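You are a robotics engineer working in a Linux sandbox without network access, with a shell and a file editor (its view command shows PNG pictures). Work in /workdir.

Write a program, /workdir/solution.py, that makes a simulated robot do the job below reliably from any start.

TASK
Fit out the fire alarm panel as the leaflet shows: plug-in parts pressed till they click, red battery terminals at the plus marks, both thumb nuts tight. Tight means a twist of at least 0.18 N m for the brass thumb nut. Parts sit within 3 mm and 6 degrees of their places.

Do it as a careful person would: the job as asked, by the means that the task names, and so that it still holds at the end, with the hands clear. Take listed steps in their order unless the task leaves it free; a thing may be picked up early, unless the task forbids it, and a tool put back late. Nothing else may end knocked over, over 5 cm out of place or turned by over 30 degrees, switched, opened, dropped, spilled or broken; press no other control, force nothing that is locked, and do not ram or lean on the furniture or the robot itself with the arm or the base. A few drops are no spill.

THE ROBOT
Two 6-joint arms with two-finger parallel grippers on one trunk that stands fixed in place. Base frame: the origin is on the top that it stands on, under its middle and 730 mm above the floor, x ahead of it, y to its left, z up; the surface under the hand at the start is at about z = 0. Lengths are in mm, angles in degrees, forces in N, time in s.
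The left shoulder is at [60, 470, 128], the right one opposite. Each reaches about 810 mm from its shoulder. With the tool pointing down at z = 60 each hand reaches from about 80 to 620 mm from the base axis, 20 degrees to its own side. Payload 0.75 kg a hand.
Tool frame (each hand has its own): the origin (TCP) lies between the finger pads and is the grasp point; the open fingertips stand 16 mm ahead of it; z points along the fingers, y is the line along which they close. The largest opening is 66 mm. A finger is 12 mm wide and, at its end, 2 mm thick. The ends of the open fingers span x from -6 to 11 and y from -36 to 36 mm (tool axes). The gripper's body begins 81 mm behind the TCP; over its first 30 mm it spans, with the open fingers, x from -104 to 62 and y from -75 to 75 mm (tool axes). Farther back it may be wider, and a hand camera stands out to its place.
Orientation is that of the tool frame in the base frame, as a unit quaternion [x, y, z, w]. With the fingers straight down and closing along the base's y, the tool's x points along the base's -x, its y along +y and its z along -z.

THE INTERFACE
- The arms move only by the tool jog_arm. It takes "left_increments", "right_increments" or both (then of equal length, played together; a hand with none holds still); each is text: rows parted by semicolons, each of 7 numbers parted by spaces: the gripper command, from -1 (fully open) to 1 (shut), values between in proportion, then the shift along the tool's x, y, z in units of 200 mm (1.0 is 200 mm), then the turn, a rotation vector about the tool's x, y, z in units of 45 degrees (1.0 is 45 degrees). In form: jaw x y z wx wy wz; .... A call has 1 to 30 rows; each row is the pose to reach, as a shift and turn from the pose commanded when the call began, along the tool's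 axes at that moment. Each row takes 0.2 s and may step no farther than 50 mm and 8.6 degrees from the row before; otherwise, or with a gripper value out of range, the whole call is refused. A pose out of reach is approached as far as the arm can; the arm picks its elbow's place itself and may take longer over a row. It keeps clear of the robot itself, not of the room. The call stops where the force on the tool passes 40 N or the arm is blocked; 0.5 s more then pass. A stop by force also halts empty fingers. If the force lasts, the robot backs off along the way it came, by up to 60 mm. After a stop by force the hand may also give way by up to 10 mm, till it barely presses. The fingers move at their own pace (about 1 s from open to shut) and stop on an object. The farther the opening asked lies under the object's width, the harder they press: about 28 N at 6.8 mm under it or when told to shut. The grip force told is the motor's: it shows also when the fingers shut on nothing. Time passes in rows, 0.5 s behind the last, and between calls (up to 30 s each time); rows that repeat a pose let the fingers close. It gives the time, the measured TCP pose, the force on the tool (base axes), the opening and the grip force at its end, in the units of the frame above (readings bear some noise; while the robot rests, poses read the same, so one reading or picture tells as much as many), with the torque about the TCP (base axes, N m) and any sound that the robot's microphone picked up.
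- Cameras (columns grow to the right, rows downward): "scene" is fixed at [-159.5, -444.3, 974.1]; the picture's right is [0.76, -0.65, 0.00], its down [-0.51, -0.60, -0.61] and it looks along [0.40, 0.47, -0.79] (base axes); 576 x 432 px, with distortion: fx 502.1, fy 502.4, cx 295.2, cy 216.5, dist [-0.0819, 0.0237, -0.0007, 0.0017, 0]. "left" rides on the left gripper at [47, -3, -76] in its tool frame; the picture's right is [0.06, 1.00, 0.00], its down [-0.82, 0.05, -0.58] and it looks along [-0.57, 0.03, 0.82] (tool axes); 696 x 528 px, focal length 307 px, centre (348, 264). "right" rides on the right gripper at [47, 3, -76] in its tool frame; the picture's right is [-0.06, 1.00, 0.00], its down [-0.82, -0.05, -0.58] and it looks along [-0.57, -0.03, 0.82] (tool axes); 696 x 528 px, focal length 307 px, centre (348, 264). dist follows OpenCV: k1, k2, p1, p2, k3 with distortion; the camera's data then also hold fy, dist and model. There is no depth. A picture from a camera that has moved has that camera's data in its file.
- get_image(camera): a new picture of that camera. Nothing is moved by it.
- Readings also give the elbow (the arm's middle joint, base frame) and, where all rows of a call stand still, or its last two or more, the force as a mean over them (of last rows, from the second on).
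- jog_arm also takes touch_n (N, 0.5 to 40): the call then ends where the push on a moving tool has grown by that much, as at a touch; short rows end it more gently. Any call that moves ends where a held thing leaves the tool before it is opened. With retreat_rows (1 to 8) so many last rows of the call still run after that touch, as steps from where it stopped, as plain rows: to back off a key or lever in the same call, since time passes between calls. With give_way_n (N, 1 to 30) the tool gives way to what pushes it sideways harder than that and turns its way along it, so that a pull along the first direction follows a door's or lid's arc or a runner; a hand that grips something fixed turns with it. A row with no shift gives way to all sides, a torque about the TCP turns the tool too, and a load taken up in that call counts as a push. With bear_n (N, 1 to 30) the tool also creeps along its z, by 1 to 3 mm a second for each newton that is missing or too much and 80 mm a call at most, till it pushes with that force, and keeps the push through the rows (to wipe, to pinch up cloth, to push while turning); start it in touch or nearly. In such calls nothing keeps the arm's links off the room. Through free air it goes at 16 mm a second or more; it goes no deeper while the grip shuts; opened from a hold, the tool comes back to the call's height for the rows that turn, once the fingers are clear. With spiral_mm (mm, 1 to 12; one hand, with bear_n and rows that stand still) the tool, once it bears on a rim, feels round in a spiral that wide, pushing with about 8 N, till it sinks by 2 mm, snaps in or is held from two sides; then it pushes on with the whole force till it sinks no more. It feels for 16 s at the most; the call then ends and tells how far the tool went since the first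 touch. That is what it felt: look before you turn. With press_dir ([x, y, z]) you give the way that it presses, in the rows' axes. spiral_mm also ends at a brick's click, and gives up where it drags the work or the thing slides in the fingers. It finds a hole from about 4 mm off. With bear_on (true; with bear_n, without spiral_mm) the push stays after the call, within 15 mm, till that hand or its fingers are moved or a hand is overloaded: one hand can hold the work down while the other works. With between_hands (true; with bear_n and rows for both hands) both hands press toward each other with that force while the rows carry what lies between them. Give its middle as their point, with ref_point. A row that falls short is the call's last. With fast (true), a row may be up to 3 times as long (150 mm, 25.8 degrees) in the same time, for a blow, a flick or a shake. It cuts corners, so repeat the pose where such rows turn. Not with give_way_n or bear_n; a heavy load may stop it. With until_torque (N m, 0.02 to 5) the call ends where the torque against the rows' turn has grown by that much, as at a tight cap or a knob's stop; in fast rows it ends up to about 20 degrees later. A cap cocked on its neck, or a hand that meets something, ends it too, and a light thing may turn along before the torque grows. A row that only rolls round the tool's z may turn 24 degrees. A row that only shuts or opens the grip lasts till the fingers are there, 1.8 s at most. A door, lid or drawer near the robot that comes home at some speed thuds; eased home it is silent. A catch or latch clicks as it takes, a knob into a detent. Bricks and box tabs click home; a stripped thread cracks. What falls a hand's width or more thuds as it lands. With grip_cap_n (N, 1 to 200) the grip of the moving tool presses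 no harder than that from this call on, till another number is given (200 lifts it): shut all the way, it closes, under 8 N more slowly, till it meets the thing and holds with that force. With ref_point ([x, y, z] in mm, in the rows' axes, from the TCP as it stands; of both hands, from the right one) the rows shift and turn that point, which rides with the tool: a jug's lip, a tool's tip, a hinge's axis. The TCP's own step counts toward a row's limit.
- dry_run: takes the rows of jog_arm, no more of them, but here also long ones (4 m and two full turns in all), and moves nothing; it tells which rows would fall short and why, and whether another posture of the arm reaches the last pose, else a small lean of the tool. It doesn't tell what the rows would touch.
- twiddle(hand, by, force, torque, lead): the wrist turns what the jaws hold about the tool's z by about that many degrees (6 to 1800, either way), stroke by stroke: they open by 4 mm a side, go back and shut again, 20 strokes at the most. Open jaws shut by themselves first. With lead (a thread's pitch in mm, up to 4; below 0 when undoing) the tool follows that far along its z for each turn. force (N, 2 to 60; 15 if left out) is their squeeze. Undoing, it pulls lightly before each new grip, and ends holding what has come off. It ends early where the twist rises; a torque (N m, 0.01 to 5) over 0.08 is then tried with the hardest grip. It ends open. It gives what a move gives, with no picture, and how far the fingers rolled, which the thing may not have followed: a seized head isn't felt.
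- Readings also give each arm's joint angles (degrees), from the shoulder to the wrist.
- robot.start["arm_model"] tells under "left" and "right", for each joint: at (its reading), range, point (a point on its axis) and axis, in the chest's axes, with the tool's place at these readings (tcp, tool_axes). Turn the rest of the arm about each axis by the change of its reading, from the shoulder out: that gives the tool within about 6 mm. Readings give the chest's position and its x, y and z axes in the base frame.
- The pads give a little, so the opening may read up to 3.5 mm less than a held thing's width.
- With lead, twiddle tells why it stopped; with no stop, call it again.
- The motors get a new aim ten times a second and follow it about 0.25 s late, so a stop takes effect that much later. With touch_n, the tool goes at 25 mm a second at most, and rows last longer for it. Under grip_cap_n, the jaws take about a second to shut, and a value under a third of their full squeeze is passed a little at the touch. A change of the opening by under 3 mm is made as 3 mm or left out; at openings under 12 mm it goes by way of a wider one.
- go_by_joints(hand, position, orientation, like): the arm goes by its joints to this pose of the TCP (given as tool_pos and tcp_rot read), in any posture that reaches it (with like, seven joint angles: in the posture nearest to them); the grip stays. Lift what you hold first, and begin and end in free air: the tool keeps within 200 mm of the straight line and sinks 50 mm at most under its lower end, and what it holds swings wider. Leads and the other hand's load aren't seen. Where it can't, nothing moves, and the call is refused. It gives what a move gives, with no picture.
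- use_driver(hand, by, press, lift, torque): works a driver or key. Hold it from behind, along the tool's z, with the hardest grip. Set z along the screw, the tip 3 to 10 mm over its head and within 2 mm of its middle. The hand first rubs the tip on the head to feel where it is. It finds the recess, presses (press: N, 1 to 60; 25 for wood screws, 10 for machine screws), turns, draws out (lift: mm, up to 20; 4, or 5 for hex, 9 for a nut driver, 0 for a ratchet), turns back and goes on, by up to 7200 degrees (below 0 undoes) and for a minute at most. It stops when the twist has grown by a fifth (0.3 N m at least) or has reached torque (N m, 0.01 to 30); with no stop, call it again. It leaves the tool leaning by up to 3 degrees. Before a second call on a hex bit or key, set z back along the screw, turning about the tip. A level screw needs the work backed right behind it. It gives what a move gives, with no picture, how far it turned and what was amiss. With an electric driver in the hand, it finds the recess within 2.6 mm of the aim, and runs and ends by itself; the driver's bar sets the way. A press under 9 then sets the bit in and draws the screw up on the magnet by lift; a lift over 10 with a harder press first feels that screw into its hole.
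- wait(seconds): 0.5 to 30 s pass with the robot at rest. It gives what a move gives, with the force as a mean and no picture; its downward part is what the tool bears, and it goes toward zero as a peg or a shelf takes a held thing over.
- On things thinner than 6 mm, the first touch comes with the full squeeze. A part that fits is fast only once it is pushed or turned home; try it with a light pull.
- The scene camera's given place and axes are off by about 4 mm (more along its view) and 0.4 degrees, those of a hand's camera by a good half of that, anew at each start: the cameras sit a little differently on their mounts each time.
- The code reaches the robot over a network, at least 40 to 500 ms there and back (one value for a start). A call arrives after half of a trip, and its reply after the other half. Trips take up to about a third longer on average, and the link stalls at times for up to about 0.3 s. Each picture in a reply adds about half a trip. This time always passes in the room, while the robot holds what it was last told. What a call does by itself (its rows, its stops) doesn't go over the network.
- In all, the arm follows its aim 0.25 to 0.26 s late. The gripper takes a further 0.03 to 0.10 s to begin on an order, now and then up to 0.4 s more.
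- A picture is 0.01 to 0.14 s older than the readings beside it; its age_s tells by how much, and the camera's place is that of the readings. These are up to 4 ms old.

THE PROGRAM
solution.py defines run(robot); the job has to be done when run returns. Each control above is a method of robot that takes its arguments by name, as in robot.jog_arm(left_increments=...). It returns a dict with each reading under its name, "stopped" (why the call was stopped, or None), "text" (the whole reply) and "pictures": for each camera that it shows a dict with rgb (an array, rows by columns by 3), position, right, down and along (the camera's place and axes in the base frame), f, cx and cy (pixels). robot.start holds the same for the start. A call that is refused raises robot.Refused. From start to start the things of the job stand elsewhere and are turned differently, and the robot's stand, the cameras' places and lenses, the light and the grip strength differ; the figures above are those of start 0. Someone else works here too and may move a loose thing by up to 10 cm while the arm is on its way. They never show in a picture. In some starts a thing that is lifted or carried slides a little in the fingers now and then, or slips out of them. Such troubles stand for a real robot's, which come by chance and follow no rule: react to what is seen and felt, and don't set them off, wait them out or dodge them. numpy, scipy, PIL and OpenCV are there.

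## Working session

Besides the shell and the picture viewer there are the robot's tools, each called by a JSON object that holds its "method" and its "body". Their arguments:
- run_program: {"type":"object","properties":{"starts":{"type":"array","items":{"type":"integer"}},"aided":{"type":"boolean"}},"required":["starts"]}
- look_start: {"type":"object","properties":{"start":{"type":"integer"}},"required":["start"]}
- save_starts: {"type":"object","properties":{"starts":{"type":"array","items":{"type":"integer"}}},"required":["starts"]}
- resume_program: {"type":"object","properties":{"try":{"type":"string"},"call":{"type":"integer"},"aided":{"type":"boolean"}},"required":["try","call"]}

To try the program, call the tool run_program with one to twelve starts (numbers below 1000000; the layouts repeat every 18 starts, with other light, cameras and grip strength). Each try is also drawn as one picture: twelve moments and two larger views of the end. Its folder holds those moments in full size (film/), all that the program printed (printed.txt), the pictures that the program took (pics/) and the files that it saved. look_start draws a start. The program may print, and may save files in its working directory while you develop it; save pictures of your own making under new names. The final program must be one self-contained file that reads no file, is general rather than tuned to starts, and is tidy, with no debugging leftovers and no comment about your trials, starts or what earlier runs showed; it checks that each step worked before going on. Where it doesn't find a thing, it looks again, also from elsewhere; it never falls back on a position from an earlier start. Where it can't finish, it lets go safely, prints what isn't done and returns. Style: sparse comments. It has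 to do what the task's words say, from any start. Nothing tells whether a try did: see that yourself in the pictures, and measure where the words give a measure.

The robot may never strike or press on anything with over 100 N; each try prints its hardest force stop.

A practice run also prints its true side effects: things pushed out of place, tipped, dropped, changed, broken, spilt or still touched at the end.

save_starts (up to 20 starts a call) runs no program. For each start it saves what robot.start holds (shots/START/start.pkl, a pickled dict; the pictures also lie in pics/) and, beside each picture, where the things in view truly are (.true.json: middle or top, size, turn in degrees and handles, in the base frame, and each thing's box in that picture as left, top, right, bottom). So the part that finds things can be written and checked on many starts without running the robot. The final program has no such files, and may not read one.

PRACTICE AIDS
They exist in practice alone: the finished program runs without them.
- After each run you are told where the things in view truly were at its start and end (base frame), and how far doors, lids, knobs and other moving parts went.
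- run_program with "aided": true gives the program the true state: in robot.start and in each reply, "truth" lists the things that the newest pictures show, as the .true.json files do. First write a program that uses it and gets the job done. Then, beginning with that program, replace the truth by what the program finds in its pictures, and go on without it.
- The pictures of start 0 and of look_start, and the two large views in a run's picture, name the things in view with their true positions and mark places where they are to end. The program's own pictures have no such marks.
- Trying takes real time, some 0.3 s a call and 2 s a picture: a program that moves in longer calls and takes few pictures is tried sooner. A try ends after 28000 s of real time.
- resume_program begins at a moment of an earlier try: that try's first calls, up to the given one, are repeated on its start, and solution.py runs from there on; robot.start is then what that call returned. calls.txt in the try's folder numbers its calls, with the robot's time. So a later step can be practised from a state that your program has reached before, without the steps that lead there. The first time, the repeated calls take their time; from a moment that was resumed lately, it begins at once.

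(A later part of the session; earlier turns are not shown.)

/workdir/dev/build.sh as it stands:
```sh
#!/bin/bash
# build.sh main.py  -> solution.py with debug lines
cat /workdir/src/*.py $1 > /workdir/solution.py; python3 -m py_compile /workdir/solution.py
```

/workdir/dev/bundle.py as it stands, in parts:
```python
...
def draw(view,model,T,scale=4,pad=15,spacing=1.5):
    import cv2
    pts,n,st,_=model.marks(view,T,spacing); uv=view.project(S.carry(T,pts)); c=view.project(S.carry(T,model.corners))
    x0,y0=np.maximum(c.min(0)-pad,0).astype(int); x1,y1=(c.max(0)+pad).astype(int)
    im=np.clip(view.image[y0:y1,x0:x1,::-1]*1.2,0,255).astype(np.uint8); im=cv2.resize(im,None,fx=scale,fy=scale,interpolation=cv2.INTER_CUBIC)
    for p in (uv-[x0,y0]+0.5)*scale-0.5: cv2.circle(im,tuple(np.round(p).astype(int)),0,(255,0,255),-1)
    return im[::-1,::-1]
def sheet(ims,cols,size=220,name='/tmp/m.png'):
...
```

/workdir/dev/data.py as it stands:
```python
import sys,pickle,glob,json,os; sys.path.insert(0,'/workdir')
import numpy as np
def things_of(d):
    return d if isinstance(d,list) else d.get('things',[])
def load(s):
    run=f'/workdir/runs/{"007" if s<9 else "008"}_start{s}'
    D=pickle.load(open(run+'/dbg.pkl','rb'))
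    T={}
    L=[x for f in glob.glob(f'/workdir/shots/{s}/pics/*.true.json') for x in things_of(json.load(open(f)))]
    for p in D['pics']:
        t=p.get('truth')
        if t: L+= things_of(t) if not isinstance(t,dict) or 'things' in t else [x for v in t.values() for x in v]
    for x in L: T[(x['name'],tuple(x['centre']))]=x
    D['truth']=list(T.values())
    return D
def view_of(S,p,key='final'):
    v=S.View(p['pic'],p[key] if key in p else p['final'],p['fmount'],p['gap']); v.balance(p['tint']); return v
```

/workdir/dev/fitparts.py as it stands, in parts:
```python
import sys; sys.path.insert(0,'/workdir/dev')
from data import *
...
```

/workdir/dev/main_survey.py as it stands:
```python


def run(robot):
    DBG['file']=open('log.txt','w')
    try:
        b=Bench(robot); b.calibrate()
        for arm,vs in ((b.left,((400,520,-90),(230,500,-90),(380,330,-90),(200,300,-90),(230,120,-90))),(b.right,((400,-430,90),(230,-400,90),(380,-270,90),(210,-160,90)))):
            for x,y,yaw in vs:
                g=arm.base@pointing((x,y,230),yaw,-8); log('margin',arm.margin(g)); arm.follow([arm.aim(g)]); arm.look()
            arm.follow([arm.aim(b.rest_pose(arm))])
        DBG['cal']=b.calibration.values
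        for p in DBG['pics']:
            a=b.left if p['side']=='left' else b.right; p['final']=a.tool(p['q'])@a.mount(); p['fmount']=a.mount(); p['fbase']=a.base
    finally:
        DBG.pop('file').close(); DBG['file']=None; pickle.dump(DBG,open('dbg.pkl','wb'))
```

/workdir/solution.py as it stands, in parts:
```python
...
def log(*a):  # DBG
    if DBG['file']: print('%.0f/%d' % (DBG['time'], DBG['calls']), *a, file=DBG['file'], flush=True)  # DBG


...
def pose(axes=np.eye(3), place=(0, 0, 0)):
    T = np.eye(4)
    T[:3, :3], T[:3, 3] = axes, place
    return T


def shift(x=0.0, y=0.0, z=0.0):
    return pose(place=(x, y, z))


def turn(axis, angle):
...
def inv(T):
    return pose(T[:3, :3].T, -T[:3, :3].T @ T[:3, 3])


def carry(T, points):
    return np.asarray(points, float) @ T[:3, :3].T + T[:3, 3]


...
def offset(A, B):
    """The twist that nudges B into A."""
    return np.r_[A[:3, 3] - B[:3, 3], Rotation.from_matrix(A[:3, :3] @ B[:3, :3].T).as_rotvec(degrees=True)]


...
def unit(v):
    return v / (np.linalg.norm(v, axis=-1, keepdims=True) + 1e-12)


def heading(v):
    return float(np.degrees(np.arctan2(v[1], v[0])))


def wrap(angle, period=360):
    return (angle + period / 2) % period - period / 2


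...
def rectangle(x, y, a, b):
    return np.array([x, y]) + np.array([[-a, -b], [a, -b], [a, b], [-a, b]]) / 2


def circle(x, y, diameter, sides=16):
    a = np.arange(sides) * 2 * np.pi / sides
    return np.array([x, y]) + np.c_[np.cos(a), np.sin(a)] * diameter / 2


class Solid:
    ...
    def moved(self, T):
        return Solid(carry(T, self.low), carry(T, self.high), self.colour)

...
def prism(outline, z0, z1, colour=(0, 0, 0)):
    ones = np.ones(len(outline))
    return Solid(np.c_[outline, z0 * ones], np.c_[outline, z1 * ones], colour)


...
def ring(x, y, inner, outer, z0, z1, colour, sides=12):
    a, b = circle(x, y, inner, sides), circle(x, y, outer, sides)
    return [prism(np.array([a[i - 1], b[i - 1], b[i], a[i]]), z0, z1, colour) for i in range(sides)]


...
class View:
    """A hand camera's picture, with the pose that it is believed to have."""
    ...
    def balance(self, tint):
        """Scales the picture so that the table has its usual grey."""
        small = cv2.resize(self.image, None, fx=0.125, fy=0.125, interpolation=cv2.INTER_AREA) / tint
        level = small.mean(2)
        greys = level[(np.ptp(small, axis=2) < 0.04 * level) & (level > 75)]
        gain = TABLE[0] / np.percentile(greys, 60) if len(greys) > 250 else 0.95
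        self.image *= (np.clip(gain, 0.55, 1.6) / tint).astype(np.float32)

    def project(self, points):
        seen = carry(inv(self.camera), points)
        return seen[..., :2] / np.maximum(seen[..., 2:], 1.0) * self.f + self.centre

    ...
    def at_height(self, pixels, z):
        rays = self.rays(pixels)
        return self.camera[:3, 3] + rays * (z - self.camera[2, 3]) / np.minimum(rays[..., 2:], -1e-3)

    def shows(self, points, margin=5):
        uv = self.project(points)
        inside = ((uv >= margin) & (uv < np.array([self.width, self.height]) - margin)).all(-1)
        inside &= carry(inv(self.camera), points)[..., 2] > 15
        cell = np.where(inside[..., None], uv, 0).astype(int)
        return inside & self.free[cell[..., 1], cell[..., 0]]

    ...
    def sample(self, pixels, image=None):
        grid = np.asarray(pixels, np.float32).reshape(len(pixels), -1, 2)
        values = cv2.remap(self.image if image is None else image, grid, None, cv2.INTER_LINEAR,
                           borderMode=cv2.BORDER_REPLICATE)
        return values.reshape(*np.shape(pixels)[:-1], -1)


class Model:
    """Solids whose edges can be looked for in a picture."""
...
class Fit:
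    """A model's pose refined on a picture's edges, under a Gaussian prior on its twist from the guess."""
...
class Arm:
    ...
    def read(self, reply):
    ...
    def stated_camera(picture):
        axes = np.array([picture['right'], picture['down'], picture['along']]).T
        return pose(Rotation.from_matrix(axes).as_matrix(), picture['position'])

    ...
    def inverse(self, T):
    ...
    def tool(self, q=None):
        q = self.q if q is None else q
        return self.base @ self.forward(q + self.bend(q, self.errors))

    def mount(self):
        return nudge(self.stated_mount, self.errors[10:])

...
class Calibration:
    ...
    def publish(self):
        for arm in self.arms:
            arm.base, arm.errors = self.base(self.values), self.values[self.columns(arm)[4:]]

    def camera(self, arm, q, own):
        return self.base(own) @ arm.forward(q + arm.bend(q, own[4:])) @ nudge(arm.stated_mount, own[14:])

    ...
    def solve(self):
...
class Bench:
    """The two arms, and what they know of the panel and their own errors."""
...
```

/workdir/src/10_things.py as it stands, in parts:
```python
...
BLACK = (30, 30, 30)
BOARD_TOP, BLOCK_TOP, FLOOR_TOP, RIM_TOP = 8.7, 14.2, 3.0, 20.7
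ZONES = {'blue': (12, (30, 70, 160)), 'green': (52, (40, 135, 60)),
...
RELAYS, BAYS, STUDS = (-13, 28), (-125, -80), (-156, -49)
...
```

View /tmp/m.png

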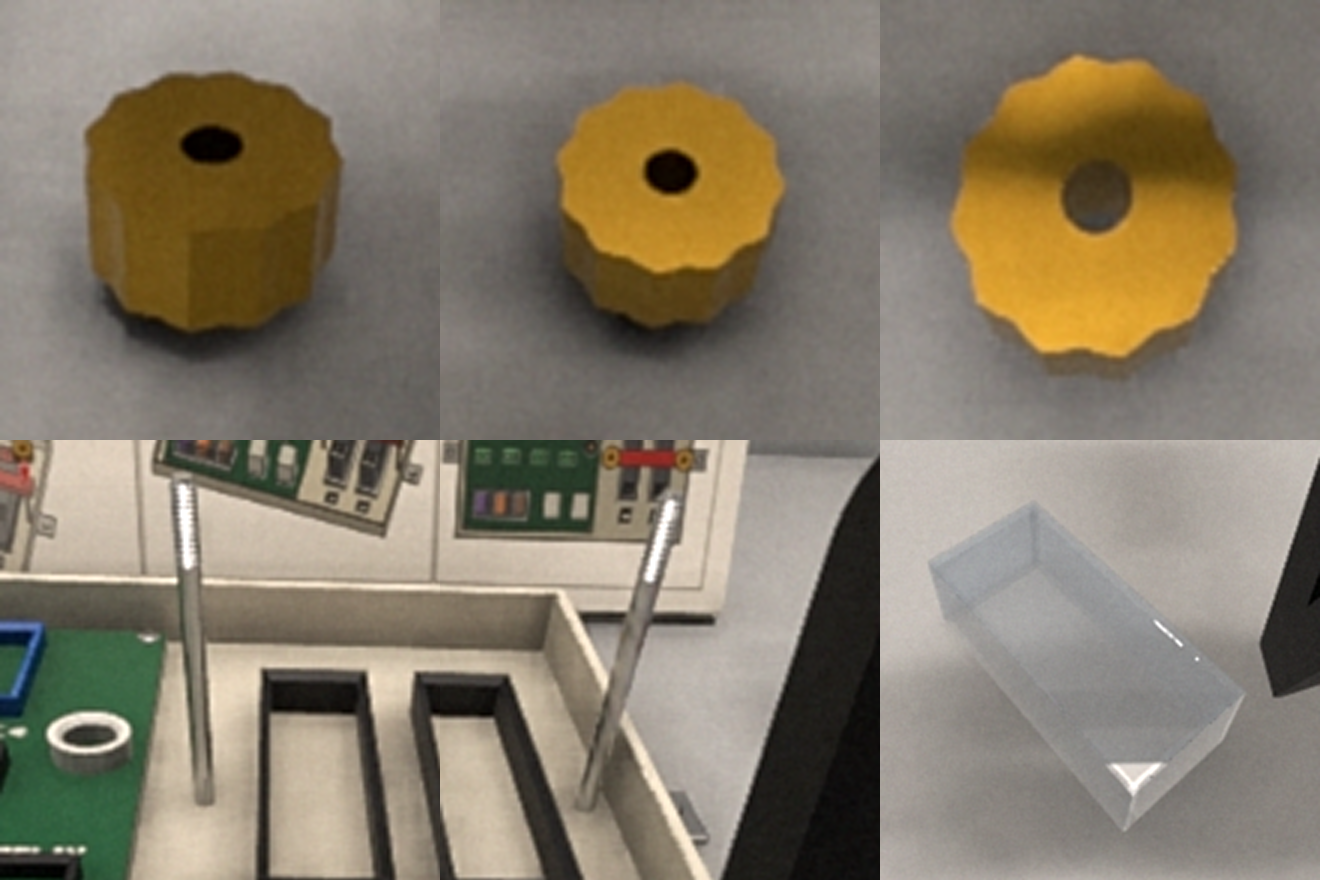

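```bash
cd /workdir; python3 - <<'E'
p='src/10_things.py'; s=open(p).read()
s=s.replace("8.7, 14.2, 3.0, 20.7","9.8, 15.3, 4.1, 21.8")
open(p,'w').write(s)
p='dev/data.py'; s=open(p).read()
s=s.replace("    T={}\n","""    T={}
    Z=np.eye(4); Z[2,3]=1.1
    for p in D['pics']:
        for k in('final','seen','fbase'):
            if k in p: p[k]=Z@p[k]
""")
s+='''
def run4(S):
    D=load(0); r=type('R',(),{})(); r.start=pickle.load(open('/workdir/shots/0/start.pkl','rb')); b=S.Bench(r)
    b.calibration.values=D['cal'].copy(); b.calibration.values[2]-=1.1; b.calibration.publish(); V=[]
    for i,l in enumerate([l for l in pickle.load(open('/workdir/runs/004_start0/log.pkl','rb')) if l['kind']=='pic']):
        a=b.left if i<21 else b.right; q=a.inverse(a.stated_camera(l['pic'])@S.inv(a.stated_mount))
        v=S.View(l['pic'],a.tool(q)@a.mount(),a.mount(),66); v.balance(a.tint); V.append(v)
    return V,b
'''
open(p,'w').write(s)
E
dev/build.sh dev/main_survey.py
cat > dev/fitmisc.py <<'E'
import sys; sys.path.insert(0,'/workdir/dev')
from data import *
import solution as S, bundle as B
from solution import *
V,b=run4(S)
for i,v in enumerate(V):
    f=Fit(b.panel,v,np.eye(4),[2,2,2,.4,.4,.4],(5,4,3,2,2),6)
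    if f.share>0.6 and f.count>200: print(i,'%.2f'%f.share,offset(inv(f.pose)@v.camera,v.camera)); v.camera=inv(f.pose)@v.camera
def px(i,x,y,z): return V[i].at_height([695-x,527-y],z)*[1,1,0]
def lobes(R,r): 
    a=np.arange(24)*np.pi/12; return np.c_[np.cos(a),np.sin(a)]*np.tile([R,r],12)[:,None]
def nut(t): return ring(0,0,t['hole'],t['D'],t['z0'],t['z1'],(190,140,30),24)
n1,n2=px(25,358,288,18),px(25,324,394,18)
th,ps=B.solve([(nut,shift(*n),[0,1],[V[i] for i in(10,12,25,26,28)]) for n in(n1,n2)],dict(hole=6,D=23,z0=4,z1=18),dict(z0=5,z1=5),(6,5,4,3,3,2,2,2),3)
ims=[B.draw(V[i],Model(nut(th)),ps[0]) for i in(10,25,26)]
def buz(t): return [x.moved(shift(z=t['D']/2+t['z'])@turn('x',90)@shift(z=-13)) for x in (prism(circle(0,0,t['D'],24),t['f'],t['H'],(40,40,40)),prism(circle(0,0,t['d'],24),0,t['f'],(40,40,40)))]
n=px(11,332,290,11)
g=max((Fit(Model(buz(dict(D=22,z=0,f=6,H=26,d=14))),V[11],shift(*n)@turn('z',a),[3,3,.01,.01,.01,10],(8,6,4,3,2),3) for a in range(0,360,15)),key=lambda f:f.share).pose
sil=lambda X,st,sides:(sides.min(1)<0)
th,ps=B.solve([(buz,g,[0,1,5],[V[i] for i in(11,12,14,16)])],dict(D=22,z=0,f=6,H=26,d=14),dict(z=.3),(4,3,3,2,2),3,sil)
ims+=[B.draw(V[i],Model(buz(th)),ps[0]) for i in(11,12,14)]
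D=load(0); base=D['pics'][0]['fbase']; W=[view_of(S,p,'seen') for p in D['pics'][1:]]
def bat(t): return [prism(rectangle(0,0,t['A'],t['B']),0,t['H'],(70,70,75)),prism(rectangle(t['px'],0,t['pa'],t['pb']),t['H'],t['H']+.2,(180,50,45)),prism(rectangle(-t['px'],0,t['pa'],t['pb']),t['H'],t['H']+.2,(35,35,35))]
t0=dict(A=97,B=24,H=51,px=38,pa=16,pb=17); items=[]
for x in D['truth'][:]:
    if 'battery' in x['name']:
        P=carry(base,x['centre'])*[1,1,0]
        f=max((Fit(Model(bat(t0)),V[29],shift(*P)@turn('z',x['yaw']+a),[3,3,.01,.01,.01,3],(8,6,4,3,2),3) for a in (90,270)),key=lambda f:f.share); print(f.share,wrap(heading(f.pose[:3,0])-x['yaw']))
        items.append((bat,f.pose,[0,1,5],[V[29],V[30],V[27]]+W[-4:]))
th,ps=B.solve(items,t0,dict(H=4),(5,4,3,3,2,2),3)
ims+=[B.draw(V[i],Model(bat(th)),ps[0]) for i in(29,30)]
def bar(t):
    c=(185,50,45); return [prism(rectangle(0,0,t['A'],t['B']),0,t['H'],c)]+[prism(circle(s*t['x'],0,t['d']),t['H'],t['H']+.05,(70,25,25)) for s in(-1,1)]
x=[x for x in D['truth'] if 'bar' in x['name']][0]; P=carry(base,x['centre'])*[1,1,0]
th,ps=B.solve([(bar,shift(*P)@turn('z',x['yaw']),[0,1,5],[V[29],V[30],V[27]]+W[-4:])],dict(A=123,B=18,H=10,x=53.5,d=7),{},(8,6,4,3,2,2),3)
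ims+=[B.draw(V[30],Model(bar(th)),ps[0])]
B.sheet(ims,5,270)
# studs: crop strips
o=[]
for i in (25,0,1,2,3,4,5,21,22,23,24):
    v=V[i]
    for y in STUDS:
        if not v.shows(np.array([0,y,75.])): continue
        d=unit(np.cross(v.camera[:3,3]-[0,y,0],[0,0,1])); g=np.array([0,y,0])+d*np.arange(-8,8,.125)[None,:,None]+np.array([0,0,1])*np.arange(100,0,-.125)[:,None,None]
        im=np.clip(v.sample(v.project(g))*1.1,0,255).astype(np.uint8)[...,::-1].copy()
        for z in range(10,100,10): cv2.line(im,(0,(100-z)*8),(10,(100-z)*8),(0,0,255))
        cv2.line(im,(64,0),(64,60),(0,0,255)); cv2.putText(im,f'{i} {y}',(5,790),0,.4,(0,255,255)); o.append(im)
cv2.imwrite('/tmp/m2.png',np.hstack(o[:11]))
E
python3 dev/fitmisc.py
```

```text
0 0.86 [-0.3  -0.16  0.28  0.08 -0.08 -0.05]
1 0.91 [-0.39 -0.22 -0.06  0.11 -0.14 -0.01]
2 0.90 [ 0.39 -0.33  0.32 -0.    0.02  0.04]
3 0.86 [-0.18  0.36  0.06  0.07 -0.12  0.05]
4 0.92 [-0.57  0.2  -0.42  0.27 -0.11  0.03]
5 0.96 [-0.43 -0.    0.24 -0.   -0.06  0.04]
6 0.84 [ 0.26  0.24  0.31 -0.   -0.01  0.07]
7 0.88 [-0.66  0.13 -0.81 -0.02 -0.19  0.02]
8 0.82 [-0.57  1.28 -0.72  0.3  -0.15  0.13]
9 0.81 [-0.57  1.54 -1.49  0.21 -0.18  0.07]
10 0.86 [-0.11 -2.15  0.84  0.76  0.31  0.49]
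11 0.86 [ 0.35  0.96 -0.07  0.2  -0.15  0.15]
12 0.82 [ 0.95  1.39 -0.11  0.05 -0.03  0.11]
14 0.87 [ 1.24  0.    0.42  0.34 -0.05  0.13]
21 0.85 [-0.47 -0.28 -0.1   0.02 -0.03  0.03]
22 0.87 [-0.31  0.08  0.13 -0.03 -0.07 -0.01]
23 0.85 [ 0.02 -0.36 -0.13  0.06 -0.06  0.01]
24 0.81 [-0.03 -0.35 -0.34  0.03 -0.02  0.04]
25 0.78 [-0.31  0.16 -0.08 -0.11  0.03 -0.01]
26 0.69 [ 0.26 -0.69 -0.44  0.24 -0.16  0.01]
6 0.20 hole 6.32 D 24.69 z0 3.64 z1 18.22
5 0.41 hole 6.34 D 25.35 z0 3.49 z1 18.05
4 0.54 hole 6.35 D 25.60 z0 3.36 z1 17.84
3 0.59 hole 6.34 D 25.70 z0 3.21 z1 17.68
3 0.61 hole 6.33 D 25.73 z0 3.13 z1 17.62
2 0.62 hole 6.33 D 25.75 z0 3.11 z1 17.61
2 0.62 hole 6.32 D 25.75 z0 3.09 z1 17.60
2 0.63 hole 6.32 D 25.76 z0 3.08 z1 17.60
4 0.45 D 21.60 z -0.05 f 6.22 H 25.67 d 13.73
3 0.68 D 21.46 z -0.03 f 6.26 H 25.64 d 13.72
3 0.71 D 21.43 z -0.05 f 6.25 H 25.64 d 13.73
2 0.72 D 21.43 z -0.04 f 6.26 H 25.66 d 13.77
2 0.71 D 21.43 z -0.03 f 6.27 H 25.66 d 13.78
0.8273381294964028 90.23741795714363
0.7804878048780488 89.4794995325068
5 0.66 A 96.50 B 23.71 H 51.57 px 37.28 pa 16.49 pb 17.94
4 0.86 A 96.35 B 23.56 H 51.76 px 37.05 pa 16.46 pb 18.07
3 0.89 A 96.24 B 23.48 H 51.84 px 36.94 pa 16.35 pb 18.09
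3 0.90 A 96.21 B 23.46 H 51.87 px 36.90 pa 16.30 pb 18.10
2 0.92 A 96.14 B 23.44 H 51.91 px 36.87 pa 16.29 pb 18.09
2 0.92 A 96.12 B 23.43 H 51.94 px 36.86 pa 16.28 pb 18.10
8 0.22 A 122.36 B 17.76 H 9.32 x 52.52 d 6.47
6 0.92 A 122.29 B 17.86 H 9.30 x 52.37 d 7.26
4 0.97 A 122.28 B 17.87 H 9.32 x 52.34 d 7.28
3 0.96 A 122.28 B 17.87 H 9.32 x 52.35 d 7.26
2 0.96 A 122.31 B 17.87 H 9.30 x 52.38 d 7.22
2 0.96 A 122.33 B 17.87 H 9.29 x 52.39 d 7.21
```

View /tmp/m.png

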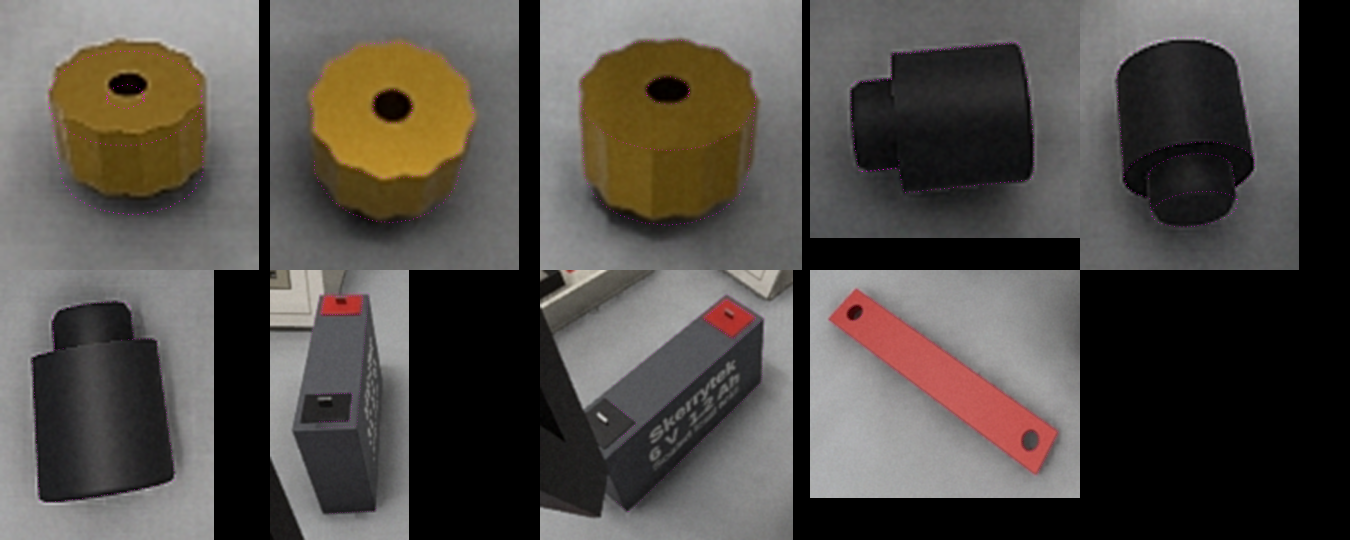

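View /tmp/m2.png

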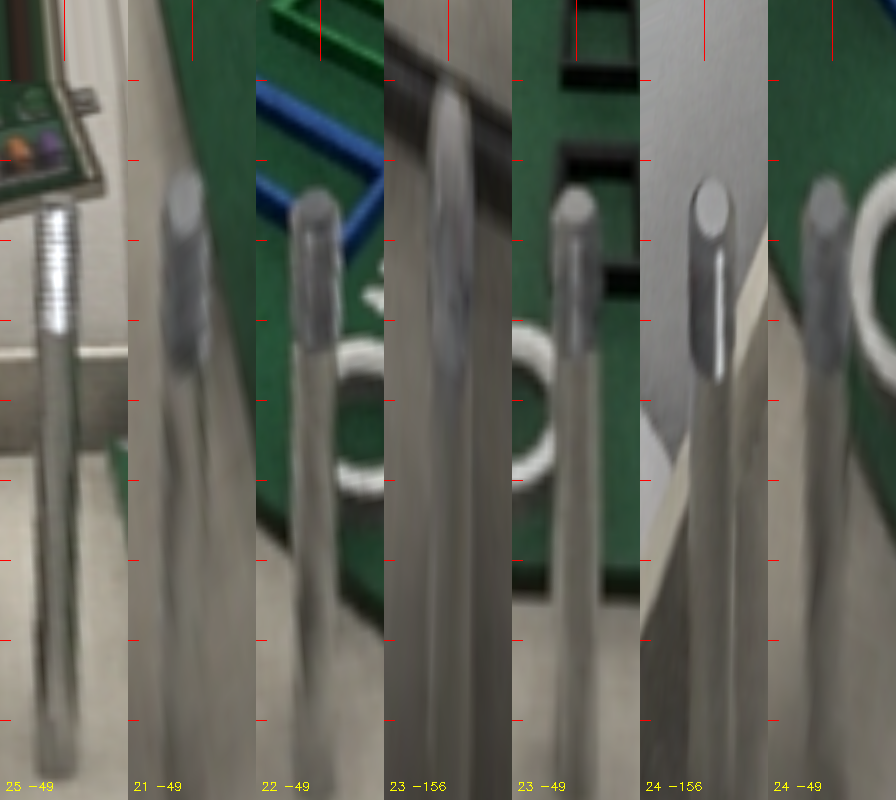

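```bash
cd /workdir
cat > /tmp/a.py <<'E'
import sys; sys.path.insert(0,'/workdir/dev')
from data import *
import solution as S, cv2
from solution import *
out=[]
for s in map(int,sys.argv[1:]):
    D=load(s); X,Y=np.meshgrid(np.arange(450,-500,-2.),np.arange(700,-800,-2.),indexing='ij'); P=np.stack([X,Y,0*X],-1)
    best=np.zeros(X.shape); im=np.zeros(X.shape+(3,),np.float32)
    for p in D['pics'][1:]:
        v=view_of(S,p); ok=v.shows(P); d=v.camera[:3,3]-P; w=unit(d)[...,2]**2/np.linalg.norm(d,axis=2)*ok
        c=v.sample(v.project(P)); m=w>best; im[m]=c[m]; best[m]=w[m]
    im=np.clip(im*1.2,0,255).astype(np.uint8)[...,::-1].copy()
    for x in range(-400,401,100): cv2.line(im,(0,(450-x)//2),(750,(450-x)//2),(0,200,255) if x else (0,0,255),1); cv2.putText(im,str(x),(0,(450-x)//2),0,.35,(0,255,255))
    for y in range(-700,701,100): cv2.line(im,((700-y)//2,0),((700-y)//2,475),(0,200,255) if y else (0,0,255),1); cv2.putText(im,str(y),((700-y)//2,10),0,.35,(0,255,255))
    b=D['pics'][0]['fbase']
    for q in((0,0),(60,470),(60,-470)):
        c=carry(b,[*q,0]); cv2.circle(im,(int((700-c[1])/2),int((450-c[0])/2)),4,(255,0,255),-1)
    cv2.putText(im,str(s),(700,460),0,.8,(0,255,0),2); out.append(im)
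cv2.imwrite('/tmp/m.png',np.vstack([np.hstack(out[i:i+2]) for i in range(0,len(out),2)]))
E
python3 /tmp/a.py 0 5 6 10 13 16
```

```text
(no output)
```

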